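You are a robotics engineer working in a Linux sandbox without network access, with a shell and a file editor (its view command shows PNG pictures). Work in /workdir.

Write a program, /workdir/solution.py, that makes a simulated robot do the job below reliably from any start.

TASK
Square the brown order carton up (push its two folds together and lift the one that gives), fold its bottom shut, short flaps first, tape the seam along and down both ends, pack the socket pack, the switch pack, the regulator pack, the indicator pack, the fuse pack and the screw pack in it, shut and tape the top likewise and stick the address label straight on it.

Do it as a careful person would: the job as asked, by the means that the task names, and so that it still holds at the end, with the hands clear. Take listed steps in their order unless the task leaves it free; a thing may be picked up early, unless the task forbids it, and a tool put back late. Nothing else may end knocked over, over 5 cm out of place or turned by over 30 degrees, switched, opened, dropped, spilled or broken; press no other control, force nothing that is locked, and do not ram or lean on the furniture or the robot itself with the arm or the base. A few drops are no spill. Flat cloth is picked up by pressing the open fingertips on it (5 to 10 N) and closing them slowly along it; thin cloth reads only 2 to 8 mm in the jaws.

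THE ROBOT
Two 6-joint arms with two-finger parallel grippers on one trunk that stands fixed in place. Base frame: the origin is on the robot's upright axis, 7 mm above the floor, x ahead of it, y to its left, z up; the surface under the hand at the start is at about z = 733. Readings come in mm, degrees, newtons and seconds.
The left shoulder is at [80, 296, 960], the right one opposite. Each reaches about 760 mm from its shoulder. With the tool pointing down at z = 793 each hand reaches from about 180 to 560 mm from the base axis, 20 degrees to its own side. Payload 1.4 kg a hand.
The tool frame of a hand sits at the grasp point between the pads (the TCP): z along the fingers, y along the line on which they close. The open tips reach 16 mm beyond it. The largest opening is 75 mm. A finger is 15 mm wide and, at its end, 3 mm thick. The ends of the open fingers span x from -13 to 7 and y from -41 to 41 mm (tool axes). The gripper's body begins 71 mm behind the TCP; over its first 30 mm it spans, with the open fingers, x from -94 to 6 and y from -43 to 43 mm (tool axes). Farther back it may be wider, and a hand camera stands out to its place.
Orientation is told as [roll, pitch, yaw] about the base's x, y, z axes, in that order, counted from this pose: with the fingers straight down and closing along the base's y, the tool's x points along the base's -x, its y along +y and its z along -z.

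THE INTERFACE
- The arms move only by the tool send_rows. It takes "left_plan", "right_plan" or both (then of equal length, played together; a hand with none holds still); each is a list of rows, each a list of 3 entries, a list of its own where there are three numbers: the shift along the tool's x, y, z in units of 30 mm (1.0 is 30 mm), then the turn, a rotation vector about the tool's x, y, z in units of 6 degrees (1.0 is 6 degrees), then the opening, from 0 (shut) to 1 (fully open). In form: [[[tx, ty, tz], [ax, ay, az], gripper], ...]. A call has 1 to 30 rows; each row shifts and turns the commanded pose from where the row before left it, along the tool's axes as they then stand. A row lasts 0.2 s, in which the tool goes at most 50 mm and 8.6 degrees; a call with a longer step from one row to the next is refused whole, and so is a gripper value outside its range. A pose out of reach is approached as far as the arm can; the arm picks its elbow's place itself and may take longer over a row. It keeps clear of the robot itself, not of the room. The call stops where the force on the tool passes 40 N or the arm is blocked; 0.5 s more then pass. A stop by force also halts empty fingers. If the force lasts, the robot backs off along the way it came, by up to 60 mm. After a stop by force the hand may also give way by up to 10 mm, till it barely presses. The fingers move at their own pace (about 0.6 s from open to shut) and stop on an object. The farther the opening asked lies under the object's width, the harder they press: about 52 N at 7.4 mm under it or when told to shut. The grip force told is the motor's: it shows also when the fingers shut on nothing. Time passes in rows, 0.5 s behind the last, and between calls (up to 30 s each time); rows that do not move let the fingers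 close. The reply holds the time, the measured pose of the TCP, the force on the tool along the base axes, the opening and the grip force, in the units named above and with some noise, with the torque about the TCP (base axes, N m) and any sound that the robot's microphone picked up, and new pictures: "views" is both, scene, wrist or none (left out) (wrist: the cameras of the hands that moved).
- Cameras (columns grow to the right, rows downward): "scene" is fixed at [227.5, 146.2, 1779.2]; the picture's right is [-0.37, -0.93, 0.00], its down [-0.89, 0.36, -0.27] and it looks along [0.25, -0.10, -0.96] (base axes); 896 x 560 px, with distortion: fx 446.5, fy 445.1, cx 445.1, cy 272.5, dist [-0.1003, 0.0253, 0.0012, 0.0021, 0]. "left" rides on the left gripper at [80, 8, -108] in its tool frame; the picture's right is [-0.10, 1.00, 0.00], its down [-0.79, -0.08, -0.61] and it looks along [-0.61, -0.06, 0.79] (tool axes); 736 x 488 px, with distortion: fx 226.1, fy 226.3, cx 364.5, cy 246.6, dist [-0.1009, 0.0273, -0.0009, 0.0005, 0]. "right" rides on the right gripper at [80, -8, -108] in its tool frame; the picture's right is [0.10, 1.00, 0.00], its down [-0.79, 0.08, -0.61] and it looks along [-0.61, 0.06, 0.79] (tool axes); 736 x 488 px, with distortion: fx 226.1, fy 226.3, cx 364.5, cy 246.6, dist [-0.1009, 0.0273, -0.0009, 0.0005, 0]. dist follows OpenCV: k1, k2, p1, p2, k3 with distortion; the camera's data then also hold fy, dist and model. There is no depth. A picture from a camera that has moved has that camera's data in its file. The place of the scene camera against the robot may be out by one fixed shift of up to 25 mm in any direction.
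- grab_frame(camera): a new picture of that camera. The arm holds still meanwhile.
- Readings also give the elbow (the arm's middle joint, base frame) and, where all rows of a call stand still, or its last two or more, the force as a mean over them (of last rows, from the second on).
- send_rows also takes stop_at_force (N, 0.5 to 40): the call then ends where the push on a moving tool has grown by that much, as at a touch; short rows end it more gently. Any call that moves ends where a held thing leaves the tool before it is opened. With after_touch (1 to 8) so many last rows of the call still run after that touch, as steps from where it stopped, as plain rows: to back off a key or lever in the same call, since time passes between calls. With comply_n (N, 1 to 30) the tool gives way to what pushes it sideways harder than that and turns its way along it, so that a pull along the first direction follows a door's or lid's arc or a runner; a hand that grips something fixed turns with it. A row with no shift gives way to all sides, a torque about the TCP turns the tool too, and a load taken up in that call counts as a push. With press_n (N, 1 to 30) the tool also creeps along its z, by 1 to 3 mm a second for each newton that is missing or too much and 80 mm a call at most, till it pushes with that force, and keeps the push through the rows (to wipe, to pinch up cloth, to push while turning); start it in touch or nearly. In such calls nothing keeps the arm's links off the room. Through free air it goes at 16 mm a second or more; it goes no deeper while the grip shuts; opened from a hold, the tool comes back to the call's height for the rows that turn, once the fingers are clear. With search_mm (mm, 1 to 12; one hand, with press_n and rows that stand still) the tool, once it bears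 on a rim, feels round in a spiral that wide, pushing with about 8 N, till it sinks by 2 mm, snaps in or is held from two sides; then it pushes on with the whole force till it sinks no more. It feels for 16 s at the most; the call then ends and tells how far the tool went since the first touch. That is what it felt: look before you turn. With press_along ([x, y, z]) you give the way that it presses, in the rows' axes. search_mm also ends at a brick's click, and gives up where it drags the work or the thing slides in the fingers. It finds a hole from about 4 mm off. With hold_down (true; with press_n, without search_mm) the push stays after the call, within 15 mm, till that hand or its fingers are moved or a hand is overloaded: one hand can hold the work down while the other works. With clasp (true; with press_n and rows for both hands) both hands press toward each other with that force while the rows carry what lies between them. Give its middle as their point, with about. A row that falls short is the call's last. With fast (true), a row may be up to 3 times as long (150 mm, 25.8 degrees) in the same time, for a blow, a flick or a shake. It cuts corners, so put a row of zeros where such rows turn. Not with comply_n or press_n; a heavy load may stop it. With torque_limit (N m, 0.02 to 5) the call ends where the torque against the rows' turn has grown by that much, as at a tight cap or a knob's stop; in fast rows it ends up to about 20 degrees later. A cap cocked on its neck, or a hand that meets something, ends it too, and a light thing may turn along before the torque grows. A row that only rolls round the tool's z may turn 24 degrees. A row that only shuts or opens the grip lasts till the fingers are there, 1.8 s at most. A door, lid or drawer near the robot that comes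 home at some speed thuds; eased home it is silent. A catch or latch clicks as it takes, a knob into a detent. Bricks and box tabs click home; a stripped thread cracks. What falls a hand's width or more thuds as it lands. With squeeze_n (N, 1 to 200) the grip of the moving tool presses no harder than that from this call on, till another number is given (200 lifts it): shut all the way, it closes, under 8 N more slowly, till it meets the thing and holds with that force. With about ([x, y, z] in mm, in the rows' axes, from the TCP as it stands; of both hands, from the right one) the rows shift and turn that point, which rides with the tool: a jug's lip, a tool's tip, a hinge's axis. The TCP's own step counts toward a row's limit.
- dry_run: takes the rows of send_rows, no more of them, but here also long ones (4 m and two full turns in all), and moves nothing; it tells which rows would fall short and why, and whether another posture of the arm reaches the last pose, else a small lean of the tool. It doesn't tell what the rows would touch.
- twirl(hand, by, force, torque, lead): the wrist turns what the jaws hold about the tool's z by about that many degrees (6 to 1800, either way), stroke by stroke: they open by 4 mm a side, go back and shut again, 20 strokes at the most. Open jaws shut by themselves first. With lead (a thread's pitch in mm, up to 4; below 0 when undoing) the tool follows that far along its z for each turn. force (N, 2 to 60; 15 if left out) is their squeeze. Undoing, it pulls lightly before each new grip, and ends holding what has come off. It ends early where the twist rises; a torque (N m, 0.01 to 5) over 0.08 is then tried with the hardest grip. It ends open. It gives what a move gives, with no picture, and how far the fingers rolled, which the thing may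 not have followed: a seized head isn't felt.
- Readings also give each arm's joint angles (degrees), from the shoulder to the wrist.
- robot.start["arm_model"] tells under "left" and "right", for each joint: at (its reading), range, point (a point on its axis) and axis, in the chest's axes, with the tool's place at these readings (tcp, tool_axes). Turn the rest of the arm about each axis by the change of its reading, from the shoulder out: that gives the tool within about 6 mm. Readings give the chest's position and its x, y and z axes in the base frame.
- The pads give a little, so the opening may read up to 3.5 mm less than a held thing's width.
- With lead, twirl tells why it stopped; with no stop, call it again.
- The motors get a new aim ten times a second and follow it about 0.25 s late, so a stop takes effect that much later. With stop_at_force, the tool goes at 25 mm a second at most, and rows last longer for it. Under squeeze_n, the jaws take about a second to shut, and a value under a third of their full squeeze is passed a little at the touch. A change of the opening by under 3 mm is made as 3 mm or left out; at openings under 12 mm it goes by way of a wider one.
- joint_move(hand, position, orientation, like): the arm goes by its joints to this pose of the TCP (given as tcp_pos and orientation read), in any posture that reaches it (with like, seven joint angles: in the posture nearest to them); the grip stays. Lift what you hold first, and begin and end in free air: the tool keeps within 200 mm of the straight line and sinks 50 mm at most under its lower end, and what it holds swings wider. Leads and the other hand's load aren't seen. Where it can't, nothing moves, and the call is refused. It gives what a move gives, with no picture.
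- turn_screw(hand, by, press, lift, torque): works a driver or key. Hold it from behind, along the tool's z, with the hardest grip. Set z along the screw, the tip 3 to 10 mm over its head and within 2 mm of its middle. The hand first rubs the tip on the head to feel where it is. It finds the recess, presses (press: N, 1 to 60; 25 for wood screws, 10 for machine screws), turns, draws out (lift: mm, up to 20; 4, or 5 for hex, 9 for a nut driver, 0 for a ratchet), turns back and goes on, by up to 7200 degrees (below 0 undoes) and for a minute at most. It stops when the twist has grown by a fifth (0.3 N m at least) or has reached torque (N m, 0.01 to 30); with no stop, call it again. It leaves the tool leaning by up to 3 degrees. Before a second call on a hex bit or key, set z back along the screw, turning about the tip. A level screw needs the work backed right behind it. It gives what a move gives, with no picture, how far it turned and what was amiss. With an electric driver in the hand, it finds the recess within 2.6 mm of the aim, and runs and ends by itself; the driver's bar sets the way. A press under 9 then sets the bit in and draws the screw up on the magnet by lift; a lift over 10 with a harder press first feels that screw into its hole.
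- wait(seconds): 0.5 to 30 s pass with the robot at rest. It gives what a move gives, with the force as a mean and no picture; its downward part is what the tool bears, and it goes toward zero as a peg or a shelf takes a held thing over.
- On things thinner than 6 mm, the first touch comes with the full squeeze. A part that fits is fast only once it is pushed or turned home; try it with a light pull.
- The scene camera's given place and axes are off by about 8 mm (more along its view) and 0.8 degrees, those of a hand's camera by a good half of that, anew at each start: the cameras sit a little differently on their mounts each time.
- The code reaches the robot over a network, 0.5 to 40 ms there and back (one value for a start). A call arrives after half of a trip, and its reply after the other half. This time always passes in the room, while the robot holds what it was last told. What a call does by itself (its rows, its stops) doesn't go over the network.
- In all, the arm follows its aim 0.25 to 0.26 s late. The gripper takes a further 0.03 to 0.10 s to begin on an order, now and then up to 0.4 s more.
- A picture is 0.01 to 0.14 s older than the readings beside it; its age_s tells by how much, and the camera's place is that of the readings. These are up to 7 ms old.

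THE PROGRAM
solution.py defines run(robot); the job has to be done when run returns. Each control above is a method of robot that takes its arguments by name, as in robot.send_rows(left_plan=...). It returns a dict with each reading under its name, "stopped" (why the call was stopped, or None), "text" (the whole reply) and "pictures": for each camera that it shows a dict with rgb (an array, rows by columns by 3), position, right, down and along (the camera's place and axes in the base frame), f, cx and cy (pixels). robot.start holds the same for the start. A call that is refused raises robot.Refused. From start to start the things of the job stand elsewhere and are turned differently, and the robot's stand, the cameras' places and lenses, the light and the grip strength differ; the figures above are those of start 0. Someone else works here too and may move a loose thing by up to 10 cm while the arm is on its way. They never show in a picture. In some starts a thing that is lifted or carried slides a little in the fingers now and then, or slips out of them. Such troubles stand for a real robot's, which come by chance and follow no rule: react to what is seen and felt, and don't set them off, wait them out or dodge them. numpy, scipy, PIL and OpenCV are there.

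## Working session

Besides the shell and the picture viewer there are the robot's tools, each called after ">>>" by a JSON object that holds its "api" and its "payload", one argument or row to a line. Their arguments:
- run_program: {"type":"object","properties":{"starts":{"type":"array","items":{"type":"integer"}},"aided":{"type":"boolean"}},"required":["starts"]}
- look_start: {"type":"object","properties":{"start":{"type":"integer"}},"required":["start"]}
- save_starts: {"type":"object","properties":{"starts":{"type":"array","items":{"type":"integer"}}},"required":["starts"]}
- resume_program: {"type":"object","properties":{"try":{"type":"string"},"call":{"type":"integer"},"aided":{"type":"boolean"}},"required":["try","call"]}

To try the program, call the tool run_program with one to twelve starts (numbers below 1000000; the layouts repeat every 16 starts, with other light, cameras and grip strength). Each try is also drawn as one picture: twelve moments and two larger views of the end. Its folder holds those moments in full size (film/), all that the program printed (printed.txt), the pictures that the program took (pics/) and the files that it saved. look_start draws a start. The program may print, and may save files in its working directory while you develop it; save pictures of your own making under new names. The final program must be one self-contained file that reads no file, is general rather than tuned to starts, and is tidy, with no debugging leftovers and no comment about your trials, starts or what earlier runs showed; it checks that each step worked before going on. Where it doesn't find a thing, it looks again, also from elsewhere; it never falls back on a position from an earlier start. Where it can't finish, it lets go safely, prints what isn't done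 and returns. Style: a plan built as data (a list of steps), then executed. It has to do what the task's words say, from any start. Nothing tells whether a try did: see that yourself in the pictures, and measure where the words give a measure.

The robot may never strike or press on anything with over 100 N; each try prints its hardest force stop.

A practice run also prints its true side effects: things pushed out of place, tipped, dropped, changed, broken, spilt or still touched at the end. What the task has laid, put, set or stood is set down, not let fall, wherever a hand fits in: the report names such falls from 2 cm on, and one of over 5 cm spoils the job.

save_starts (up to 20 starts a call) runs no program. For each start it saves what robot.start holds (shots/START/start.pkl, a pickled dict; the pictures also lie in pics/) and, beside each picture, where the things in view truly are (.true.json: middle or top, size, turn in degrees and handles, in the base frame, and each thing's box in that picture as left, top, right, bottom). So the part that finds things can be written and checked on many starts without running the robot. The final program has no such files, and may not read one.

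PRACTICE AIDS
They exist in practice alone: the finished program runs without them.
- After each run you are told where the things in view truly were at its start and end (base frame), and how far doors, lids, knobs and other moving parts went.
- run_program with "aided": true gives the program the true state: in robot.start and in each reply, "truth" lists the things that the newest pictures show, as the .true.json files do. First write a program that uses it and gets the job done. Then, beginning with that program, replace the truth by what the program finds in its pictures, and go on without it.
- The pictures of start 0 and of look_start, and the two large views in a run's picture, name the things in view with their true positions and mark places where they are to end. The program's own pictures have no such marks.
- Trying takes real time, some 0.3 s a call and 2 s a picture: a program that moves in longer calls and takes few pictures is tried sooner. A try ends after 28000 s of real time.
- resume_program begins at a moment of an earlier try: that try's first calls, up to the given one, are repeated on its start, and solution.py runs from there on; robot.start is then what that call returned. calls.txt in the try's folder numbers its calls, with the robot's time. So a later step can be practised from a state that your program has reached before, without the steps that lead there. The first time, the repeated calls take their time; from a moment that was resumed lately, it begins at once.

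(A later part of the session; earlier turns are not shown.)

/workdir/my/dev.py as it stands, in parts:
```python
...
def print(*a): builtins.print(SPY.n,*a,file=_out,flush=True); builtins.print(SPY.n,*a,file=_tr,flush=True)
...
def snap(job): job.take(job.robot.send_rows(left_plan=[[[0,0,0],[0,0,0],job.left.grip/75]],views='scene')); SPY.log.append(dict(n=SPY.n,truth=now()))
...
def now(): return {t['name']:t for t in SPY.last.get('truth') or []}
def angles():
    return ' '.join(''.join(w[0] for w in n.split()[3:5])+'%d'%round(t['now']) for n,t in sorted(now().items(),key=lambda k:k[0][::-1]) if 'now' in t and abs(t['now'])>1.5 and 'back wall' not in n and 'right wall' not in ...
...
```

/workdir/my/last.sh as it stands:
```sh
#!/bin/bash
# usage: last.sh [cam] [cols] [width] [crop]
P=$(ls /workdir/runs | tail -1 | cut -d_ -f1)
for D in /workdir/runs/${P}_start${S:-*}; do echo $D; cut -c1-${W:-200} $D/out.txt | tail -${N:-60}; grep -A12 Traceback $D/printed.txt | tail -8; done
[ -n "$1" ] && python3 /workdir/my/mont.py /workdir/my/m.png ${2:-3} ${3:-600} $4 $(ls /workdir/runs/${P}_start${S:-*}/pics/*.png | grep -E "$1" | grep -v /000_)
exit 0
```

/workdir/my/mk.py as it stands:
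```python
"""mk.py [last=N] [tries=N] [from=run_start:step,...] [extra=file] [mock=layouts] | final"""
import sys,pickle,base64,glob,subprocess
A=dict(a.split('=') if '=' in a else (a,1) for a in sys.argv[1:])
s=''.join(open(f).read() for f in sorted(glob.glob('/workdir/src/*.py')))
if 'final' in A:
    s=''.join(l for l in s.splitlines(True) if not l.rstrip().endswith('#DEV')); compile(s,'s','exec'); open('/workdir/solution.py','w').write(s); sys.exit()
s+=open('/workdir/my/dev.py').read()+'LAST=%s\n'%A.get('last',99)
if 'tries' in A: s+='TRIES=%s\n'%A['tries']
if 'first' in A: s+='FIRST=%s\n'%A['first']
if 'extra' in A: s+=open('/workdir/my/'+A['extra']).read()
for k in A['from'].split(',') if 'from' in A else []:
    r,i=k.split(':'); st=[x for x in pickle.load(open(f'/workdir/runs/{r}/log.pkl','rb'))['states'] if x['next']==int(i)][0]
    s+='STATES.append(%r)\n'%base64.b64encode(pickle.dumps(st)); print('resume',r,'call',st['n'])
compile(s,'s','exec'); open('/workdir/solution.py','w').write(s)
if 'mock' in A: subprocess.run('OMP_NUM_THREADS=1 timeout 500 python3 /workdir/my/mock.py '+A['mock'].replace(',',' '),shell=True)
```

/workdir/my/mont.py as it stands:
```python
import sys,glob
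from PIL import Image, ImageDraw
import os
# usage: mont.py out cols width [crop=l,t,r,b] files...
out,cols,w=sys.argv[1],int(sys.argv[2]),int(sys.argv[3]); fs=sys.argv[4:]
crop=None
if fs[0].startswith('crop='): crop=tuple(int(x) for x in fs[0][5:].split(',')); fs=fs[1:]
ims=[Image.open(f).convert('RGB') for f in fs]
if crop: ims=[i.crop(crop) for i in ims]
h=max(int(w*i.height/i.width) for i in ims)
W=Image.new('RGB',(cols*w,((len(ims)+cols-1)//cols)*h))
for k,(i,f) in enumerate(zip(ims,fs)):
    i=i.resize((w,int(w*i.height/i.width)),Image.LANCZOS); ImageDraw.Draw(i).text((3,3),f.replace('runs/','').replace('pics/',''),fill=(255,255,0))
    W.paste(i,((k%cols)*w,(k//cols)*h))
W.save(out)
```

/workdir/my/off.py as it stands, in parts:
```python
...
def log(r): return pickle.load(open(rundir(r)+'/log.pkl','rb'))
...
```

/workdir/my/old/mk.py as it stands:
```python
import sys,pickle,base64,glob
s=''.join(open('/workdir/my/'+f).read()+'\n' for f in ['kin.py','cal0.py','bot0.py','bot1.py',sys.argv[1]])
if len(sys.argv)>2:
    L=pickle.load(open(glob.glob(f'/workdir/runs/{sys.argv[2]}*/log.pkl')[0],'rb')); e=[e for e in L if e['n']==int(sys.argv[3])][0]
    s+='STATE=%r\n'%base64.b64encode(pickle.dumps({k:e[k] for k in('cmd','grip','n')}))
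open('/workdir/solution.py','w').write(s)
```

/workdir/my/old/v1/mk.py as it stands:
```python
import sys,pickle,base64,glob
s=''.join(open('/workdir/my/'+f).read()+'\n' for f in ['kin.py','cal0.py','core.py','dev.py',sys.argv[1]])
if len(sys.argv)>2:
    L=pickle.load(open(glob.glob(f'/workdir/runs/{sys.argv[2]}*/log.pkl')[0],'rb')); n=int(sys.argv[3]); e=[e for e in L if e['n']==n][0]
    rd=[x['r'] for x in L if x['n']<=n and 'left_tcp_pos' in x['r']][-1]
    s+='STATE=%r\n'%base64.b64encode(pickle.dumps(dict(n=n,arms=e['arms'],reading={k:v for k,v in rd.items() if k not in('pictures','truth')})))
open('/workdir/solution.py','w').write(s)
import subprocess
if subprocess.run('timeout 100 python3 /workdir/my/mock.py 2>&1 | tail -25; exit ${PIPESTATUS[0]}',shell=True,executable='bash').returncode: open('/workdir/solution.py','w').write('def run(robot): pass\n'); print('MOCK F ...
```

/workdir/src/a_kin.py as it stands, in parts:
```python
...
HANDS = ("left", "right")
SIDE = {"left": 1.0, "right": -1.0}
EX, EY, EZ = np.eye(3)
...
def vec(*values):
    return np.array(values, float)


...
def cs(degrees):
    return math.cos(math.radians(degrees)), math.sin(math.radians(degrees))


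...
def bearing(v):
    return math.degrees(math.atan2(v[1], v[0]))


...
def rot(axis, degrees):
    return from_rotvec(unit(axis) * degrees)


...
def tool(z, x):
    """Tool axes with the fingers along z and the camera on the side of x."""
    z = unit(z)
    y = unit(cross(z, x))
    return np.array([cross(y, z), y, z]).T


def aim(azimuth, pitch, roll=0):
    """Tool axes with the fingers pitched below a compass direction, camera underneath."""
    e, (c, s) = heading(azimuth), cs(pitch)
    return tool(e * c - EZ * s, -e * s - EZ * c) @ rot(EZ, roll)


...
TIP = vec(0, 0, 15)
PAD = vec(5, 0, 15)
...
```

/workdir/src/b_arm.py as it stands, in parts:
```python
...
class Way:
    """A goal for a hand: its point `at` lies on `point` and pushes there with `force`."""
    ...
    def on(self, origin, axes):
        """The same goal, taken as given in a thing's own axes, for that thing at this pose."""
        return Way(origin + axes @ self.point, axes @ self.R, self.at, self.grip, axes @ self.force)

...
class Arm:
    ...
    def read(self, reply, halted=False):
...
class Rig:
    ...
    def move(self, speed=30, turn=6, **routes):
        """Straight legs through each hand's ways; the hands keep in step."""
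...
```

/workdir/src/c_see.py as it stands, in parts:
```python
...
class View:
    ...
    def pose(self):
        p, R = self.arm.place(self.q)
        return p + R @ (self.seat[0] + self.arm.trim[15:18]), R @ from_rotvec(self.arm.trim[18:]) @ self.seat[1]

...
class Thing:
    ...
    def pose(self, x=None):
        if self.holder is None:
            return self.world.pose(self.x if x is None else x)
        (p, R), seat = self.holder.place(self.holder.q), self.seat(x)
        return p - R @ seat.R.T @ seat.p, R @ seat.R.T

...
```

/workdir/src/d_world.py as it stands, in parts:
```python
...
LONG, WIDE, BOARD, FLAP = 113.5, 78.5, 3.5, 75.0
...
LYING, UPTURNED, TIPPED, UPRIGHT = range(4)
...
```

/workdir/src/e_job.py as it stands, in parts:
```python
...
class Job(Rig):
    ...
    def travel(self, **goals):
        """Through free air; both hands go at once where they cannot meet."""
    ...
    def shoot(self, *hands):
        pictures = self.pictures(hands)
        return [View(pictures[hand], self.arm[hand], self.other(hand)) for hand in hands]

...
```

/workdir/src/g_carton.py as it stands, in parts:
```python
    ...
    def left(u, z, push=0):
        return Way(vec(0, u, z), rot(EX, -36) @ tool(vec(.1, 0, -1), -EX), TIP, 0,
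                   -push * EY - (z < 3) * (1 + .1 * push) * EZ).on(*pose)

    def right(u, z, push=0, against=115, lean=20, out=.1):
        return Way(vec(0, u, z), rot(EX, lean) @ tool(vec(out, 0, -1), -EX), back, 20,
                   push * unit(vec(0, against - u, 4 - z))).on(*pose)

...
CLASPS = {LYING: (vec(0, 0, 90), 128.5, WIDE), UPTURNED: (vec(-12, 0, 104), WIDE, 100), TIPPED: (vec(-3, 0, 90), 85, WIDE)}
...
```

```bash
cd /workdir/my; ./last.sh scene 3 480 crop=300,120,680,400
```

```text
/workdir/runs/066_start13
109 resumed 0.0 [array([0, -0, -0]), array([-0, 0, -0])]
109 == 6 stand the carton bottom up t241 real 0
112 [-0 3 1] [-1 -5 -5] [0 -0 0] [-1 1 -1] lw90 [440.0, 32.0, 746.0]
113 [0 1 1] [-0 -3 -4] [0 -0 0] [-1 0 -1] lw90 [440.0, 32.0, 746.0]
115 [-0 1 -4] [4 -2 -0] [0 0 0] [-1 -0 -1] lw93 [439.0, 33.0, 753.0]
117 [4 1 1] [-1 4 1] [0 -1 0] [0 0 1] lw105 [443.0, 26.0, 768.0]
119 [-5 -12 -0] [-9 20 12] [-0 0 -2] [4 -0 5] lw92 [437.0, 1.0, 746.0]
121 [-8 -14 3] [-15 26 14] [-1 -0 -3] [4 -0 6] lw91 [437.0, 1.0, 746.0]
122 == end t258 real 18
```

View /workdir/my/m.png

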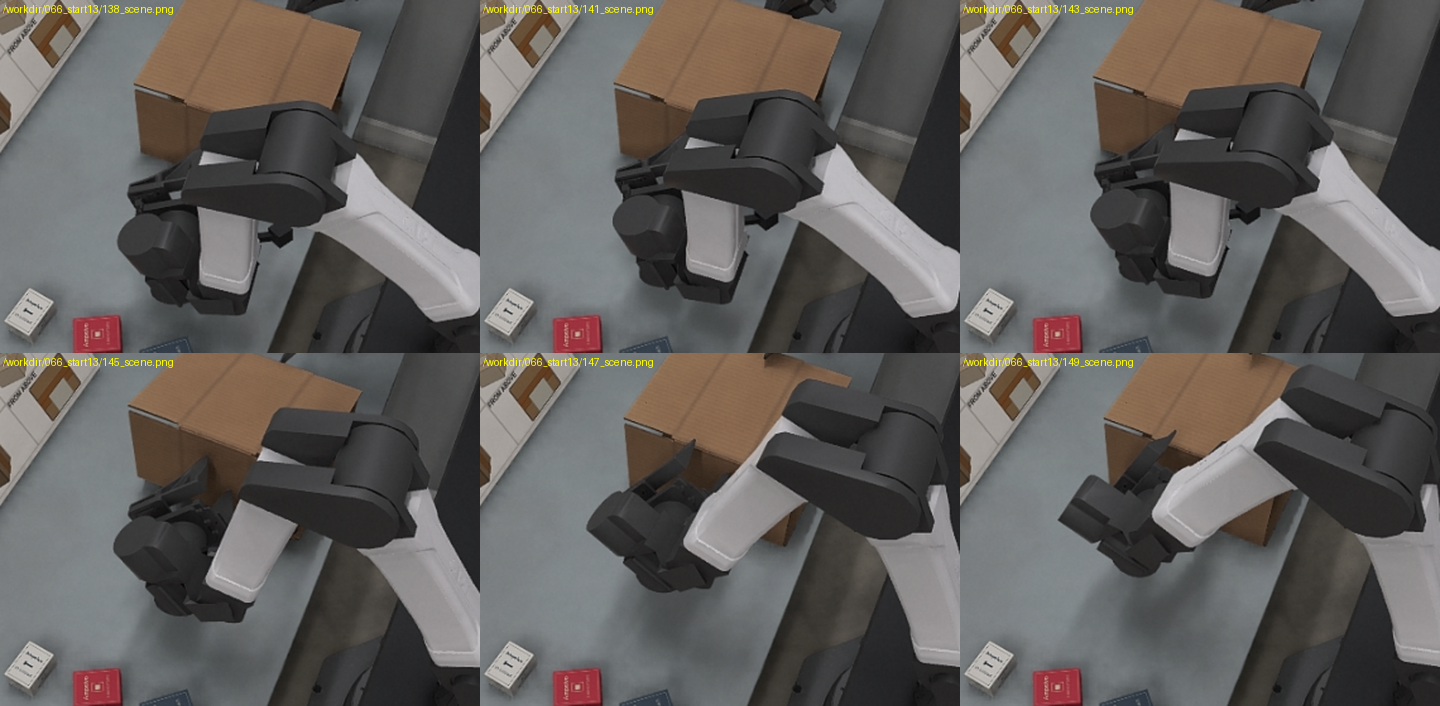

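```bash
cd /workdir/my; cat > t8.py <<'E'
from off import *
for e in log(sys.argv[1])['shots']:
    T=e['truth']; print(e['n'],*[(n.split()[3][0]+n.split()[4][0],t['centre']) for n,t in sorted(T.items()) if len(n.split())>4 and n.split()[3] in('left','right')])
E
python3 t8.py 066_start13; grep -l "turned" /workdir/runs/0[1-4]*/out.txt | head; ls old/v1
```

```text
111 ('lb', [346.0, 138.0, 823.0]) ('lt', [520.0, 149.0, 823.0]) ('lw', [433.0, 143.0, 823.0]) ('rb', [360.0, -85.0, 823.0]) ('rt', [534.0, -74.0, 823.0]) ('rw', [447.0, -80.0, 823.0])
114 ('lb', [346.0, 139.0, 823.0]) ('lt', [521.0, 149.0, 823.0]) ('lw', [434.0, 144.0, 823.0]) ('rb', [359.0, -85.0, 823.0]) ('rt', [534.0, -75.0, 823.0]) ('rw', [447.0, -80.0, 823.0])
116 ('lb', [346.0, 139.0, 837.0]) ('lt', [520.0, 149.0, 836.0]) ('lw', [433.0, 144.0, 836.0]) ('rb', [358.0, -84.0, 823.0]) ('rt', [533.0, -74.0, 822.0]) ('rw', [446.0, -79.0, 823.0])
118 ('lb', [358.0, 140.0, 868.0]) ('lt', [532.0, 137.0, 868.0]) ('lw', [445.0, 139.0, 868.0]) ('rb', [354.0, -79.0, 822.0]) ('rt', [529.0, -82.0, 822.0]) ('rw', [442.0, -80.0, 823.0])
120 ('lb', [350.0, 114.0, 823.0]) ('lt', [525.0, 115.0, 823.0]) ('lw', [437.0, 115.0, 823.0]) ('rb', [350.0, -109.0, 823.0]) ('rw', [438.0, -109.0, 823.0])
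122 ('lb', [350.0, 114.0, 823.0]) ('lt', [525.0, 115.0, 823.0]) ('lw', [437.0, 115.0, 823.0]) ('rb', [350.0, -109.0, 823.0]) ('rw', [438.0, -109.0, 823.0])
/workdir/runs/013_start10/out.txt
/workdir/runs/013_start2/out.txt
/workdir/runs/013_start5/out.txt
/workdir/runs/018_start10/out.txt
/workdir/runs/019_start10/out.txt
/workdir/runs/026_start10/out.txt
/workdir/runs/028_start10/out.txt
an1.py
an10.py
an11.py
an12.py
an13.py
an14.py
an15.py
an16.py
an17.py
an18.py
an19.py
an2.py
an20.py
an21.py
an22.py
an23.py
an24.py
an3.py
an4.py
an5.py
an6.py
an6b.py
an7.py
an8.py
an9.py
bot0.py
bot1.py
core.py
dev.py
e0.py
e1.py
e10.py
e11.py
e12.py
e13.py
e14.py
e15.py
e16.py
e17.py
e18.py
e19.py
e2.py
e20.py
e21.py
e22.py
e23.py
e24.py
e25.py
e26.py
e27.py
e28.py
e29.py
e3.py
e30.py
e31.py
e32.py
e4.py
e5.py
e6.py
e7.py
e8.py
e9.py
mk.py
mock.py
t1.py
t2.py
t3.py
t5.py
t6.py
t7.py
tp.py
```

```bash
cd /workdir/my; cat > x2.py <<'E'
def walls():
    T=now(); g=lambda n:vec(*T.get('brown order carton '+n,{}).get('centre',(0,0,0)))
    d=g('left top flap')-g('left bottom flap'); return '%s %s turn %d'%(g('left wall'),g('right wall'),bearing((d[0],-d[2])))
def before(job,i):
    world, carton = job.world, job.world.carton; stance=LYING
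    spot, far, middle = CLASPS[stance]
    start, end = carton.x[:3].copy(), job.station + (spot[2] - middle - spot[0]) * EX
    def clasp(turn, up=0, push=0, gap=0):
        (c, s), (inward, slant), way = cs(turn), cs(22 + turn / 11), rot(EY, 19 + .97 * turn) @ EX
        point = vec(spot[0], 0, spot[2] * c + (far - spot[0]) * s + up)
        hands = {"left": (tool(way * slant - inward * EY, -way), PAD, 62), "right": R or (tool(way * slant + inward * EY, -way), PAD, 62)}
        return {hand: Way(point + side * (LONG + gap) * EY, *hands[hand], -side * push * EY)
                .on(*world.pose(start + (end - start) * turn / 90)) for hand, side in SIDE.items()}
    def follow(speed, *clasps):
        job.move(speed, 4, **{hand: [ways[hand] for ways in clasps] for hand in HANDS})
    def tell(): print(*[a.point()-a.goal.point for a in job.arm.values()],angles(),walls(),vec(*SPY.last['left_contact_force']),vec(*SPY.last['right_contact_force']))
    for R in ((aim(70,28,0),TIP,0),(aim(70,10,0),TIP,0),(aim(70,10,-45),TIP,0),(aim(70,28,-45),TIP,20),(aim(70,28,45),TIP,0),None):
        job.travel(**clasp(0, gap=28))
        follow(8, clasp(0, gap=-2),clasp(0, push=7),clasp(0,18,7)); tell()
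        if R: follow(8, clasp(0, push=7),clasp(0),clasp(0, gap=28))
    for turn in range(15,91,15): follow(10,clasp(turn,18,7)); tell()
    raise SystemExit
E
python3 mk.py from=065_start13:6 extra=x2.py
```

```text
resume 065_start13 call 109
```

>>> {"api": "resume_program", "payload": {
  "try": "065_start13",
  "call": 109,
  "aided": true
}}

```text
start 13: the program ran to its end; ended at 294 s after 23 calls; force stops 0; side effects: do carton back top is still touched; do carton right top is still touched; picture: runs/067_start13/film.png
truly, at the start (base frame, mm): brown order carton middle [488.0, 120.0, 746.0], turned -68.0 degrees; socket pack middle [436.0, 344.0, 766.0], turned -138.0 degrees; brown order carton inside top [445.0, 102.0, 823.0], turned -68.0 degrees; switch pack middle [364.0, 438.0, 766.0], turned -46.0 degrees; regulator pack middle [443.0, 534.0, 765.0], turned 169.0 degrees; indicator pack middle [466.0, 441.0, 758.0], turned -59.0 degrees; fuse pack middle [709.0, 97.0, 760.0], turned 106.0 degrees; screw pack middle [559.0, 454.0, 759.0], turned 176.0 degrees; address label middle [536.0, -347.0, 819.0], turned -81.0 degrees; brown order carton front bottom flap middle [404.0, 86.0, 746.0], turned to 0.0 degrees (shut 90.0, open 0.0); brown order carton left bottom flap middle [394.0, 120.0, 752.0], turned to 0.0 degrees (shut 90.0, open 0.0); brown order carton back bottom flap middle [459.0, -53.0, 755.0], turned to 0.0 degrees (shut 90.0, open 0.0); brown order carton left wall middle [475.0, 152.0, 752.0], turned to 2.0 degrees (shut 90.0, open 0.0); brown order carton back wall middle [544.0, -20.0, 755.0], turned to 178.0 degrees (shut 90.0, open 0.0); red tape gun middle [555.0, -188.0, 773.0], turned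 2.0 degrees; brown order carton left top flap middle [557.0, 185.0, 752.0], turned to 0.0 degrees (shut 90.0, open 0.0)
truly, at the end (base frame, mm): brown order carton middle [397.0, 56.0, 747.0], turned -89.0 degrees; socket pack middle [438.0, 638.0, 766.0], turned -139.0 degrees; switch pack middle [364.0, 438.0, 766.0], turned -46.0 degrees; regulator pack middle [443.0, 534.0, 765.0], turned 169.0 degrees; indicator pack middle [466.0, 441.0, 758.0], turned -59.0 degrees; fuse pack middle [355.0, 696.0, 760.0], turned -127.0 degrees; screw pack middle [559.0, 454.0, 759.0], turned 176.0 degrees; address label middle [536.0, -347.0, 819.0], turned -81.0 degrees; brown order carton right wall middle [401.0, -77.0, 820.0], turned to 73.3 degrees (shut 90.0, open 0.0); brown order carton left wall middle [397.0, 147.0, 821.0], turned to 73.3 degrees (shut 90.0, open 0.0); brown order carton right top flap middle [488.0, -75.0, 818.0], turned to 0.0 degrees (shut 90.0, open 0.0); brown order carton left top flap middle [484.0, 148.0, 819.0], turned to 0.0 degrees (shut 90.0, open 0.0); brown order carton back wall middle [401.0, 13.0, 895.0], turned to 106.7 degrees (shut 90.0, open 0.0); brown order carton back top flap middle [492.0, 15.0, 891.0], turned to 2.2 degrees (shut 90.0, open 0.0); brown order carton right bottom flap middle [313.0, -79.0, 822.0], turned to -0.0 degrees (shut 90.0, open 0.0); brown order carton left bottom flap middle [309.0, 145.0, 824.0], turned to -0.0 degrees (shut 90.0, open 0.0)
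truly, parts that move: brown order carton front bottom flap turns from 90 (shut) to 0 (open) degrees: 0 at the start, 0 to 0 on the way, 0 at the end; brown order carton left bottom flap turns from 90 (shut) to 0 (open) degrees: 0 at the start, 0 to 0 on the way, -0 at the end; brown order carton back bottom flap turns from 90 (shut) to 0 (open) degrees: 0 at the start, 0 to 0 on the way, 0 at the end; brown order carton left wall turns from 90 (shut) to 0 (open) degrees: 2 at the start, 2 to 93.7 on the way, 73.3 at the end; brown order carton back wall turns from 90 (shut) to 0 (open) degrees: 178 at the start, 86.3 to 178 on the way, 106.7 at the end; brown order carton left top flap turns from 90 (shut) to 0 (open) degrees: 0 at the start, 0 to 0 on the way, 0 at the end; brown order carton right bottom flap turns from 90 (shut) to 0 (open) degrees: -0 at the start, -0 to -0 on the way, -0 at the end; brown order carton right wall turns from 90 (shut) to 0 (open) degrees: 90.8 at the start, 68.9 to 93.7 on the way, 73.3 at the end
```

```bash
cd /workdir/my; ./last.sh
```

```text
/workdir/runs/067_start13
109 resumed 0.0 [array([0, -0, -0]), array([-0, 0, -0])]
109 == 6 stand the carton bottom up t241 real 0
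111 [-1 1 -4] [1 -2 -1] lw94 [433 144 837] [445 -78 823] turn 0 [0 7 -1] [0 -7 -1]
114 [-2 1 -4] [-2 -0 -2] lw89 [433 144 837] [444 -80 839] turn 0 [0 7 -3] [1 -7 -1]
117 [-0 1 -4] [-2 -2 -3] lw90 [437 144 836] [443 -80 839] turn 0 [1 6 -3] [1 -6 -2]
120 [0 2 -4] [3 -2 1] lw94 [441 146 837] [457 -77 823] turn 0 [1 5 -4] [-0 -5 -1]
123 [-1 0 -3] [0 -1 -2] lw88 [441 144 837] [460 -79 839] turn 0 [0 6 -3] [-1 -6 -2]
124   !route right 2 (0, 1) [28, -1] [451 -106 838]
126 [-0 -1 -3] [-2 -1 -4] lw89 [444 143 837] [460 -80 838] turn 0 [2 5 -3] [1 -4 -3]
127 [2 1 -3] [-3 1 -3] lw90 [443 141 864] [454 -83 865] turn 15 [-1 6 -3] [0 -6 -1]
128 [0 -2 -2] [-1 2 -1] lw77 [400 139 822] [411 -83 846] turn 0 [-0 3 -1] [0 -3 -3]
129 [-4 -7 0] [-4 5 1] lw69 [396 143 821] [407 -78 856] turn 0 [-1 2 -2] [-1 -1 -1]
130 [-6 -13 6] [-7 11 7] lw77 [395 151 821] [399 -73 820] turn 0 [-4 -1 0] [-2 -1 -0]
131 [-4 -13 7] [-5 13 9] lw77 [395 151 821] [399 -73 820] turn 0 [-2 0 1] [-2 1 -0]
132 [3 -18 25] [0 14 17] lw73 bt2 [397 147 821] [401 -77 820] turn 1 [-3 -1 4] [-2 -0 2]
132 == end t294 real 45
```

```bash
cd /workdir/my; grep -A3 '== 6' ../runs/061*/out.txt | cut -c1-150; python3 - <<'E'
s=open('x2.py').read()
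i=s.index('    for R in ((')
s=s[:i]+'''    R=None
    job.travel(**clasp(0, gap=28))
    follow(8, clasp(0, gap=-2),clasp(0, push=7),clasp(0,18,7)); tell()
    for turn in (12,16,20,24,28,32,40,50,60,75,90):
        follow(10,clasp(turn,18,7)); tell(); print('      ',job.left.q,job.right.q,10*job.left.lag,10*job.right.lag)
        if turn in(20,28): job.shoot(*HANDS)
        if int(walls().split()[-1])<turn-12: break
    raise SystemExit
'''
open('x2.py','w').write(s)
E
python3 mk.py from=065_start13:6 extra=x2.py
```

```text
../runs/061_start0/out.txt:149 == 6 stand the carton bottom up t293 real 240
../runs/061_start0/out.txt-149   !route left 4 (0, 7, 1) [62, -1] [438 179 827]
../runs/061_start0/out.txt-151    span 226 lw89
../runs/061_start0/out.txt-156    see carton [364 45 -12 60 68 38 60 22] d [-61 45 -12] 0.15 err [-101 -56 -24] lw52
resume 065_start13 call 109
```

>>> {"api": "resume_program", "payload": {
  "try": "065_start13",
  "call": 109,
  "aided": true
}}

```text
start 13: the program ran to its end; ended at 260 s after 10 calls; force stops 0; side effects: do carton right is still touched; do carton left is still touched; picture: runs/068_start13/film.png
truly, at the start (base frame, mm): brown order carton middle [488.0, 120.0, 746.0], turned -68.0 degrees; socket pack middle [436.0, 344.0, 766.0], turned -138.0 degrees; brown order carton inside top [445.0, 102.0, 823.0], turned -68.0 degrees; switch pack middle [364.0, 438.0, 766.0], turned -46.0 degrees; regulator pack middle [443.0, 534.0, 765.0], turned 169.0 degrees; indicator pack middle [466.0, 441.0, 758.0], turned -59.0 degrees; fuse pack middle [709.0, 97.0, 760.0], turned 106.0 degrees; screw pack middle [559.0, 454.0, 759.0], turned 176.0 degrees; address label middle [536.0, -347.0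, 819.0], turned -81.0 degrees; brown order carton front bottom flap middle [404.0, 86.0, 746.0], turned to 0.0 degrees (shut 90.0, open 0.0); brown order carton left bottom flap middle [394.0, 120.0, 752.0], turned to 0.0 degrees (shut 90.0, open 0.0); brown order carton back bottom flap middle [459.0, -53.0, 755.0], turned to 0.0 degrees (shut 90.0, open 0.0); brown order carton left wall middle [475.0, 152.0, 752.0], turned to 2.0 degrees (shut 90.0, open 0.0); brown order carton back wall middle [544.0, -20.0, 755.0], turned to 178.0 degrees (shut 90.0, open 0.0); red tape gun middle [555.0, -188.0, 773.0], turned 2.0 degrees; brown order carton left top flap middle [557.0, 185.0, 752.0], turned to 0.0 degrees (shut 90.0, open 0.0)
truly, at the end (base frame, mm): socket pack middle [438.0, 638.0, 766.0], turned -139.0 degrees; switch pack middle [364.0, 438.0, 766.0], turned -46.0 degrees; regulator pack middle [443.0, 534.0, 765.0], turned 169.0 degrees; indicator pack middle [466.0, 441.0, 758.0], turned -59.0 degrees; fuse pack middle [355.0, 696.0, 760.0], turned -127.0 degrees; screw pack middle [559.0, 454.0, 759.0], turned 176.0 degrees; address label middle [536.0, -347.0, 819.0], turned -81.0 degrees; brown order carton right wall middle [434.0, -79.0, 894.0], turned to 65.3 degrees (shut 90.0, open 0.0); brown order carton left wall middle [402.0, 130.0, 822.0], turned to 65.3 degrees (shut 90.0, open 0.0); brown order carton right top flap middle [521.0, -65.0, 894.0], turned to -0.0 degrees (shut 90.0, open 0.0); brown order carton right bottom flap middle [348.0, -92.0, 894.0], turned to 0.0 degrees (shut 90.0, open 0.0); brown order carton left top flap middle [488.0, 144.0, 822.0], turned to 0.0 degrees (shut 90.0, open 0.0); brown order carton back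 wall middle [419.0, 19.0, 934.0], turned to 114.7 degrees (shut 90.0, open 0.0); brown order carton left bottom flap middle [316.0, 117.0, 822.0], turned to -0.0 degrees (shut 90.0, open 0.0); brown order carton back top flap middle [509.0, 33.0, 934.0], turned to 0.0 degrees (shut 90.0, open 0.0); brown order carton back bottom flap middle [329.0, 5.0, 934.0], turned to 0.0 degrees (shut 90.0, open 0.0)
truly, parts that move: brown order carton front bottom flap turns from 90 (shut) to 0 (open) degrees: 0 at the start, 0 to 0 on the way, 0 at the end; brown order carton left bottom flap turns from 90 (shut) to 0 (open) degrees: 0 at the start, 0 to 0 on the way, -0 at the end; brown order carton back bottom flap turns from 90 (shut) to 0 (open) degrees: 0 at the start, 0 to 0 on the way, 0 at the end; brown order carton left wall turns from 90 (shut) to 0 (open) degrees: 2 at the start, 2 to 90.8 on the way, 65.3 at the end; brown order carton back wall turns from 90 (shut) to 0 (open) degrees: 178 at the start, 89.2 to 178 on the way, 114.7 at the end; brown order carton left top flap turns from 90 (shut) to 0 (open) degrees: 0 at the start, 0 to 0 on the way, 0 at the end; brown order carton right bottom flap turns from 90 (shut) to 0 (open) degrees: -0 at the start, -0 to -0 on the way, 0 at the end; brown order carton right wall turns from 90 (shut) to 0 (open) degrees: 90.8 at the start, 65.3 to 90.8 on the way, 65.3 at the end
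```

```bash
cd /workdir/my; ./last.sh 'left|right' 2 600
```

```text
/workdir/runs/068_start13
109 resumed 0.0 [array([0, -0, -0]), array([-0, 0, -0])]
109 == 6 stand the carton bottom up t241 real 0
109   !route right 4 (0, 8, 1) [57, -1] [451 -106 838]
112 [-0 1 -4] [-3 0 -3] lw89 [433 143 837] [446 -80 839] turn 0 [0 4 -2] [1 -5 -1]
113 [-0 1 -3] [-3 1 -3] lw90 [431 141 862] [443 -82 863] turn 11 [1 5 -3] [3 -5 -3]
113        [-4 39 134 -49 23 90] [5 44 123 -45 26 92] [23 -7 -4 -2 -9 0] [16 -8 2 -0 -7 5]
114 [0 1 -4] [-3 1 -3] lw90 [432 140 870] [442 -83 869] turn 15 [-0 7 -3] [2 -6 -3]
114        [-4 36 133 -41 23 89] [5 42 123 -40 26 92] [23 -10 -2 -6 -8 5] [16 -12 2 8 -6 1]
115 [0 2 -4] [-2 1 -2] lw90 [431 139 877] [441 -84 877] turn 19 [-2 6 -1] [-0 -4 -2]
115        [-4 34 131 -34 23 89] [5 40 122 -32 27 92] [23 -10 -0 -10 -8 9] [16 -10 -4 -2 -6 6]
117 [1 2 -5] [-2 1 -1] lw89 [431 138 882] [440 -85 884] turn 22 [-1 6 -2] [-0 -6 -1]
117        [-4 32 131 -28 24 89] [5 38 122 -27 27 93] [23 -12 -3 2 -12 4] [15 -8 -8 7 -8 2]
118 [-3 -8 -3] [-3 4 1] lw68 [393 127 827] [435 -81 897] turn -3 [-0 1 -1] [-1 -1 -2]
118        [-2 30 129 -20 24 89] [5 36 121 -20 27 93] [9 -9 -2 -0 -10 6] [12 -6 -4 -0 -7 3]
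119 == end t260 real 16
```

```bash
cd /workdir/my; sed -i 's/; print(.      .,job.left.q.*$//; /job.shoot/d' x2.py; python3 mk.py from=065_start9:6 extra=x2.py
```

```text
resume 065_start9 call 137
```

>>> {"api": "resume_program", "payload": {
  "try": "065_start9",
  "call": 137,
  "aided": true
}}

```text
start 9: the program ran to its end; ended at 306 s after 7 calls; force stops 0; side effects: do carton right is still touched; do carton left is still touched; picture: runs/069_start9/film.png
truly, at the start (base frame, mm): brown order carton middle [393.0, 2.0, 735.0], turned -93.0 degrees; socket pack middle [305.0, 208.0, 755.0], turned -88.0 degrees; brown order carton inside top [346.0, 5.0, 811.0], turned -93.0 degrees; switch pack middle [317.0, 401.0, 755.0], turned 124.0 degrees; regulator pack middle [598.0, 79.0, 754.0], turned 57.0 degrees; indicator pack middle [490.0, 281.0, 747.0], turned 145.0 degrees; fuse pack middle [420.0, 174.0, 749.0], turned -61.0 degrees; screw pack middle [608.0, 161.0, 748.0], turned -24.0 degrees; address label middle [438.0, -506.0, 808.0], turned -93.0 degrees; brown order carton left bottom flap middle [308.0, 42.0, 741.0], turned to 0.0 degrees (shut 90.0, open 0.0); brown order carton left wall middle [395.0, 37.0, 741.0], turned to 2.0 degrees (shut 90.0, open 0.0); brown order carton back bottom flap middle [293.0, -142.0, 744.0], turned to 0.0 degrees (shut 90.0, open 0.0); brown order carton front bottom flap middle [302.0, 7.0, 735.0], turned to 0.0 degrees (shut 90.0, open 0.0); brown order carton left top flap middle [482.0, 32.0, 741.0], turned to 0.0 degrees (shut 90.0, open 0.0); brown order carton back wall middle [384.0, -148.0, 744.0], turned to 178.0 degrees (shut 90.0, open 0.0); brown order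 carton front top flap middle [484.0, -3.0, 735.0], turned to 0.0 degrees (shut 90.0, open 0.0)
truly, at the end (base frame, mm): brown order carton middle [398.0, 27.0, 737.0], turned -89.0 degrees; socket pack middle [526.0, 375.0, 755.0], turned -166.0 degrees; switch pack middle [317.0, 401.0, 755.0], turned 124.0 degrees; regulator pack middle [471.0, 421.0, 754.0], turned 29.0 degrees; indicator pack middle [580.0, 303.0, 747.0], turned 90.0 degrees; fuse pack middle [514.0, 530.0, 749.0], turned 27.0 degrees; screw pack middle [420.0, 537.0, 748.0], turned 34.0 degrees; address label middle [438.0, -506.0, 808.0], turned -93.0 degrees; brown order carton left wall middle [395.0, 136.0, 812.0], turned to 86.9 degrees (shut 90.0, open 0.0); brown order carton right wall middle [400.0, -87.0, 817.0], turned to 86.9 degrees (shut 90.0, open 0.0); brown order carton right top flap middle [487.0, -86.0, 817.0], turned to -0.0 degrees (shut 90.0, open 0.0); brown order carton left top flap middle [482.0, 138.0, 812.0], turned to -0.0 degrees (shut 90.0, open 0.0); brown order carton back wall middle [397.0, 22.0, 891.0], turned to 93.1 degrees (shut 90.0, open 0.0); brown order carton left bottom flap middle [308.0, 134.0, 812.0], turned to -0.0 degrees (shut 90.0, open 0.0); brown order carton back top flap middle [489.0, 24.0, 891.0], turned to 0.1 degrees (shut 90.0, open 0.0); brown order carton right bottom flap middle [312.0, -89.0, 816.0], turned to -0.0 degrees (shut 90.0, open 0.0)
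truly, parts that move: brown order carton left bottom flap turns from 90 (shut) to 0 (open) degrees: 0 at the start, 0 to 0 on the way, -0 at the end; brown order carton left wall turns from 90 (shut) to 0 (open) degrees: 2 at the start, 2 to 135 on the way, 86.9 at the end; brown order carton back bottom flap turns from 90 (shut) to 0 (open) degrees: 0 at the start, 0 to 0 on the way, 0 at the end; brown order carton front bottom flap turns from 90 (shut) to 0 (open) degrees: 0 at the start, 0 to 0 on the way, 0 at the end; brown order carton left top flap turns from 90 (shut) to 0 (open) degrees: 0 at the start, 0 to 0 on the way, -0 at the end; brown order carton back wall turns from 90 (shut) to 0 (open) degrees: 178 at the start, 45 to 178 on the way, 93.1 at the end; brown order carton front top flap turns from 90 (shut) to 0 (open) degrees: 0 at the start, 0 to 0.3 on the way, 0.3 at the end; brown order carton back top flap turns from 90 (shut) to 0 (open) degrees: 0 at the start, 0 to 0.1 on the way, 0.1 at the end
```

```bash
cd /workdir/my; ./last.sh; tail -4 ../runs/068_start13/calls.txt | cut -c1-300
```

```text
/workdir/runs/069_start9
137 resumed 0.0 [array([0, 0, 0]), array([0, -0, -0])]
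137 == 6 stand the carton bottom up t293 real 0
139 [-3 0 -4] [-2 1 -5] lw90 [422 138 825] [433 -85 826] turn 0 [2 5 -3] [2 -5 -4]
140 [-4 1 -6] [-2 2 -5] lw89 [421 137 848] [432 -86 850] turn 12 [-0 6 -2] [1 -5 -1]
141 [1 2 -4] [-1 3 -3] lw90 [426 137 857] [433 -86 859] turn 15 [0 6 -2] [1 -5 -1]
142 [1 2 -5] [-0 3 -3] lw89 [426 137 862] [433 -87 866] turn 19 [-1 6 -3] [0 -6 -2]
143 [0 2 -5] [0 3 -3] lw89 [424 137 869] [433 -87 872] turn 23 [-2 7 -0] [1 -6 -1]
144 [-0 1 -4] [1 3 -2] lw87 [396 136 812] [399 -88 820] turn 0 [-1 7 -2] [-0 -8 -1]
144 == end t306 real 10
116 258.0 s send_rows
117 258.8 s send_rows
118 259.6 s send_rows
119 260.3 s send_rows
```

```bash
cd /workdir/my; ls ../runs | tail -2; python3 - <<'E'
s=open('x2.py').read()
i=s.index('    R=None')
s=s[:i]+'''    R=None
    job.travel(**clasp(0, gap=28))
    follow(8, clasp(0, gap=-2),clasp(0, push=7),clasp(0,18,7)); tell()
    for up in (50,65,80,100): follow(8,clasp(0,up,7)); tell()
    follow(8,clasp(0,18,7)); tell()
    for turn in (20,24,26,28,30,40):
        follow(10,clasp(turn,30,7)); tell(); snap(job)
        if int(walls().split()[-1])<turn-12: break
    raise SystemExit
'''
open('x2.py','w').write(s)
E
python3 mk.py from=065_start9:6 extra=x2.py
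```

```text
068_start13
069_start9
resume 065_start9 call 137
```

>>> {"api": "resume_program", "payload": {
  "try": "065_start9",
  "call": 137,
  "aided": true
}}

```text
start 9: the program ran to its end; ended at 317 s after 15 calls; force stops 0; side effects: do carton right is still touched; do carton left is still touched; picture: runs/070_start9/film.png
truly, at the start (base frame, mm): brown order carton middle [393.0, 2.0, 735.0], turned -93.0 degrees; socket pack middle [305.0, 208.0, 755.0], turned -88.0 degrees; brown order carton inside top [346.0, 5.0, 811.0], turned -93.0 degrees; switch pack middle [317.0, 401.0, 755.0], turned 124.0 degrees; regulator pack middle [598.0, 79.0, 754.0], turned 57.0 degrees; indicator pack middle [490.0, 281.0, 747.0], turned 145.0 degrees; fuse pack middle [420.0, 174.0, 749.0], turned -61.0 degrees; screw pack middle [608.0, 161.0, 748.0], turned -24.0 degrees; address label middle [438.0, -506.0, 808.0], turned -93.0 degrees; brown order carton left bottom flap middle [308.0, 42.0, 741.0], turned to 0.0 degrees (shut 90.0, open 0.0); brown order carton left wall middle [395.0, 37.0, 741.0], turned to 2.0 degrees (shut 90.0, open 0.0); brown order carton back bottom flap middle [293.0, -142.0, 744.0], turned to 0.0 degrees (shut 90.0, open 0.0); brown order carton front bottom flap middle [302.0, 7.0, 735.0], turned to 0.0 degrees (shut 90.0, open 0.0); brown order carton left top flap middle [482.0, 32.0, 741.0], turned to 0.0 degrees (shut 90.0, open 0.0); brown order carton back wall middle [384.0, -148.0, 744.0], turned to 178.0 degrees (shut 90.0, open 0.0); brown order carton front top flap middle [484.0, -3.0, 735.0], turned to 0.0 degrees (shut 90.0, open 0.0)
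truly, at the end (base frame, mm): brown order carton middle [378.0, 52.0, 751.0], turned -86.0 degrees; socket pack middle [526.0, 375.0, 755.0], turned -166.0 degrees; switch pack middle [317.0, 401.0, 755.0], turned 124.0 degrees; regulator pack middle [471.0, 421.0, 754.0], turned 29.0 degrees; indicator pack middle [580.0, 303.0, 747.0], turned 90.0 degrees; fuse pack middle [514.0, 530.0, 749.0], turned 27.0 degrees; screw pack middle [420.0, 537.0, 748.0], turned 34.0 degrees; address label middle [438.0, -506.0, 808.0], turned -93.0 degrees; brown order carton right wall middle [387.0, -77.0, 842.0], turned to 66.7 degrees (shut 90.0, open 0.0); brown order carton right top flap middle [474.0, -71.0, 842.0], turned to -0.0 degrees (shut 90.0, open 0.0); brown order carton left top flap middle [459.0, 150.0, 810.0], turned to 0.0 degrees (shut 90.0, open 0.0); brown order carton left wall middle [371.0, 144.0, 810.0], turned to 66.7 degrees (shut 90.0, open 0.0); brown order carton back wall middle [380.0, 15.0, 900.0], turned to 113.3 degrees (shut 90.0, open 0.0); brown order carton back top flap middle [471.0, 21.0, 900.0], turned to 0.1 degrees (shut 90.0, open 0.0); brown order carton right bottom flap middle [299.0, -83.0, 842.0], turned to -0.0 degrees (shut 90.0, open 0.0); brown order carton left bottom flap middle [284.0, 137.0, 810.0], turned to 0.0 degrees (shut 90.0, open 0.0)
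truly, parts that move: brown order carton left bottom flap turns from 90 (shut) to 0 (open) degrees: 0 at the start, 0 to 0 on the way, 0 at the end; brown order carton left wall turns from 90 (shut) to 0 (open) degrees: 2 at the start, 2 to 90.9 on the way, 66.7 at the end; brown order carton back bottom flap turns from 90 (shut) to 0 (open) degrees: 0 at the start, 0 to 0 on the way, 0 at the end; brown order carton front bottom flap turns from 90 (shut) to 0 (open) degrees: 0 at the start, 0 to 0 on the way, 0 at the end; brown order carton left top flap turns from 90 (shut) to 0 (open) degrees: 0 at the start, 0 to 0 on the way, 0 at the end; brown order carton back wall turns from 90 (shut) to 0 (open) degrees: 178 at the start, 89.1 to 178 on the way, 113.3 at the end; brown order carton front top flap turns from 90 (shut) to 0 (open) degrees: 0 at the start, 0 to 0 on the way, 0 at the end; brown order carton right bottom flap turns from 90 (shut) to 0 (open) degrees: -0 at the start, -0 to -0 on the way, -0 at the end
```

```bash
cd /workdir/my; ./last.sh
```

```text
/workdir/runs/070_start9
137 resumed 0.0 [array([0, 0, 0]), array([0, -0, -0])]
137 == 6 stand the carton bottom up t293 real 0
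139 [-4 0 -4] [-2 1 -5] lw90 [422 138 826] [435 -85 828] turn 0 [0 5 -2] [1 -5 -2]
140 [-4 0 -5] [-2 1 -5] lw90 [423 138 857] [435 -85 860] turn 0 [1 4 -2] [2 -5 -2]
141 [-2 1 -5] [-1 1 -4] lw89 [425 138 872] [437 -85 876] turn 0 [1 4 -2] [1 -5 -2]
142 [-2 1 -5] [-1 1 -4] lw89 [425 138 887] [437 -85 891] turn 0 [1 5 -2] [2 -5 -2]
143 [-3 0 -4] [-1 1 -4] lw89 [425 138 907] [437 -85 911] turn 0 [1 5 -3] [2 -6 -2]
144 [-2 0 -2] [-0 2 -0] lw89 [425 138 829] [437 -85 832] turn 0 [-2 6 1] [-1 -6 -0]
145 [-1 2 -4] [-0 3 -4] lw89 [426 137 875] [435 -86 878] turn 18 [0 6 -2] [-1 -5 -3]
147 [0 2 -4] [0 3 -3] lw89 [426 137 881] [435 -87 885] turn 22 [-0 7 -3] [0 -7 -1]
149 [1 2 -5] [-0 3 -4] lw89 [426 136 883] [434 -87 887] turn 24 [0 6 -2] [0 -5 -1]
151 [-1 -4 -1] [-0 3 -5] lw71 [372 145 810] [370 -77 833] turn 0 [1 2 -1] [-1 -3 -2]
152 == end t316 real 24
```

```bash
cd /workdir/runs; for r in 018_start10 019_start10 026_start10 028_start10; do echo $r; grep -A12 clasp $r/out.txt | cut -c1-170 | head -16; done; cat ../my/old/v1/e10.py | cut -c1-200
```

```text
018_start10
23 clasp l [475.1 102.9 841.9] err [-12.2 -14.6   1.4] [-0.7  0.2 -3.2] F [-0.4  0.3  1.4] q [  4  48 131 -67  41  93] g 60.1
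23 clasp r [482.3 -92.1 839.2] err [-12.9  17.3  -1.3] [0.5 1.  3.4] F [-0.3  0.8 -1.4] q [  5  51 119 -53  36  87] g 59.4
   A 24 lw=44 rw=44 [([555.0, 57.0, 848.0], -108.0, 62)]
   A 26 lw=44 rw=44 [([535.0, 64.0, 834.0], -108.0, 51)]
   A 27 lw=44 rw=44 [([562.0, 67.0, 813.0], -100.0, 38)]
   A 28 lw=45 rw=45 [([579.0, 72.0, 791.0], -96.0, 26)]
28 turned l [454.5 108.9 907.7] err [ -3.5 -14.6  10.2] [-2.5 -0.9 -0.8] F [-1.7 -0.3  0.2] q [ 2 49 78 76 36 91] g 60.1
28 turned r [451.8 -87.7 902.6] err [-6.2 15.8  5.1] [ 1.4 -0.1  1.2] F [-2.8  0.2 -0.1] q [ 5 53 71 80 34 92] g 59.4
   A 30 lw=44 rw=44 rbf=2 [([595.0, 88.0, 760.0], -96.0, 12)]
   A 33 lw=39 [([596.0, 102.0, 736.0], -100.0, 0)]
019_start10
33 clasp l [489.3 149.2 839.8] err [-2.8  0.9 -0.7] [-0.  -0.2  0.3] F [-0.1  4.9  1.8] q [ -3  48 131 -66  39  91] g 59.6
33 clasp r [504.8 -78.6 839. ] err [ 0.8 -0.2 -1.5] [-0.   0.3 -0.4] F [-0.1 -5.   1. ] q [  7  52 116 -53  41  90] g 59.6
   A 34 lw=90 [([496.0, 36.0, 817.0], -87.0, 1)]
   A 36 lw=78 [([465.0, 56.0, 736.0], -92.0, 0)]
   A 37 lw=78 [([465.0, 56.0, 736.0], -92.0, 0)]
   A 38 lw=78 [([465.0, 56.0, 736.0], -92.0, 0)]
38 turned l [456.2 108.4 914. ] err [ -1.8 -15.1  16.5] [-3.6 -0.9 -0.3] F [-3.6 -0.5  2.7] q [ 2 49 78 76 35 91] g 59.6
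38 turned r [453.5 -88.  906.1] err [-4.5 15.5  8.6] [ 2.3 -0.2  1. ] F [-4.4  0.3  1. ] q [ 5 53 70 81 33 92] g 59.6
   A 40 lw=75 [([465.0, 56.0, 739.0], -92.0, 3)]
   A 43 lw=90 [([465.0, 56.0, 740.0], -92.0, 4)]
026_start10
028_start10
34 clasp l [491.7 147.9 814.7] err [-0.3 -0.4  2.2] [ 0.  -0.7  0.4] F [0.4 2.6 2.2] q [ -4  68 104 -73  11  90] g 52.8
34 clasp r [506.3 -78.8 815.2] err [ 2.3 -0.5  2.7] [ 0.3 -0.4 -0.2] F [-0.1 -4.4  2.1] q [  4  75  86 -61  13  90] g 52.6
   A 35 lw=90 rw=90 [([495.0, 35.0, 749.0], -87.0, 1)]
   A 36 lw=90 rw=90 [([475.0, 33.0, 769.0], -92.0, 11)]
   A 37 lw=90 rw=90 [([453.0, 29.0, 791.0], -91.0, 21)]
   A 38 lw=91 rw=91 [([424.0, 23.0, 820.0], -91.0, 36)]
   A 39 lw=91 rw=91 [([399.0, 17.0, 845.0], -91.0, 51)]
   A 40 lw=92 rw=92 [([372.0, 10.0, 870.0], -91.0, 71)]
   A 41 lw=92 rw=92 [([352.0, 1.0, 879.0], -92.0, 91)]
41 turned l [430.1 114.  879.4] err [ 0.1  0.5 -1.1] [ 0.3 -0.1 -0.2] F [-1.2  6.1  0. ] q [  0  49 105  38  13  89] g 52.8
41 turned r [ 426.9 -113.4  877.6] err [-3.1  0.1 -2.9] [-0.7  0.6  0.6] F [-0.2 -6.4 -0.2] q [ 0 51 99 44 11 87] g 52.6
   A 43 lw=92 rw=92 [([355.0, 1.0, 864.0], -91.0, 90)]
   A 46 lw=91 rw=91 [([357.0, 1.0, 863.0], -91.0, 90)]
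def clasp_way(hand,M,C,f=0,gap=0,beta=38,up=28,t=24):
    s=SIDE[hand]; X,Y,Z=C.T; c,n=cs(t); e=Y*c-Z*n; cb,sb=cs(beta)
    return Way(M-s*(113.5+gap)*X+up*Z,tool(s*X*cb+e*sb,-e),(5,0,15),.8,s*f*X)
def main(b):
    O,C=carton(b); O[2]=734; W=lambda *a:O+C@vec(*a); X,Y,Z=C.T
    R=b.arm['right']; L=b.arm['left']
    b.move(right=R.goal.but(force=-4*EZ-X),left=L.goal.but(force=NOTHING))
    b.move(10,left=[L.goal.but(-25*X+4*EZ),L.goal.but(-60*X+80*EZ),L.goal.but(-140*X+130*EZ)]); b.angles()
    A=lambda a,n:R.goal.but(point=W(110+150*cs(a)[0],0,150*cs(a)[1]+6),force=-n*EZ)
    for a,n in((105,4),(115,3),(125,3),(135,2.5),(142,2.5),(125,1.5),(110,1),(95,0)):
        b.move(8,right=A(a,n)); b.angles()
    b.move(right=R.goal.but(EZ*50)); O,C=carton(b); b.angles(); X,Y,Z=C.T
    if abs(b.robot.T['brown order carton back wall']['now']-90)>12: return
    M=W(0,0,78.5)
    K=lambda M,a,f=6,gap=0:{h:clasp_way(h,M,rot(-X,a)@C,f,gap) for h in HANDS}
    b.move(**K(M+EZ*90,0,0,50)); b.move(**K(M,0,0,50)); b.move(8,**K(M,0,0,-2)); b.angles()
    b.move(**K(M,0)); b.angles(); b.show('clasp')
    b.move(10,**K(M+EZ*85,0)); b.angles(); b.pic()
    M=vec(430,10,M[2]); C=rot(EZ,-90); X=C[:,0]
    for a in(30,60,90): b.move(10,4,**K(M+EZ*85,a)); b.angles()
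    b.show('turned'); b.pic()
    b.move(6,**K(M+EZ*48,90)); b.angles(); b.move(**K(M+EZ*48,90,0)); b.move(6,**K(M+EZ*48,90,0,30)); b.pic(); b.angles()
```

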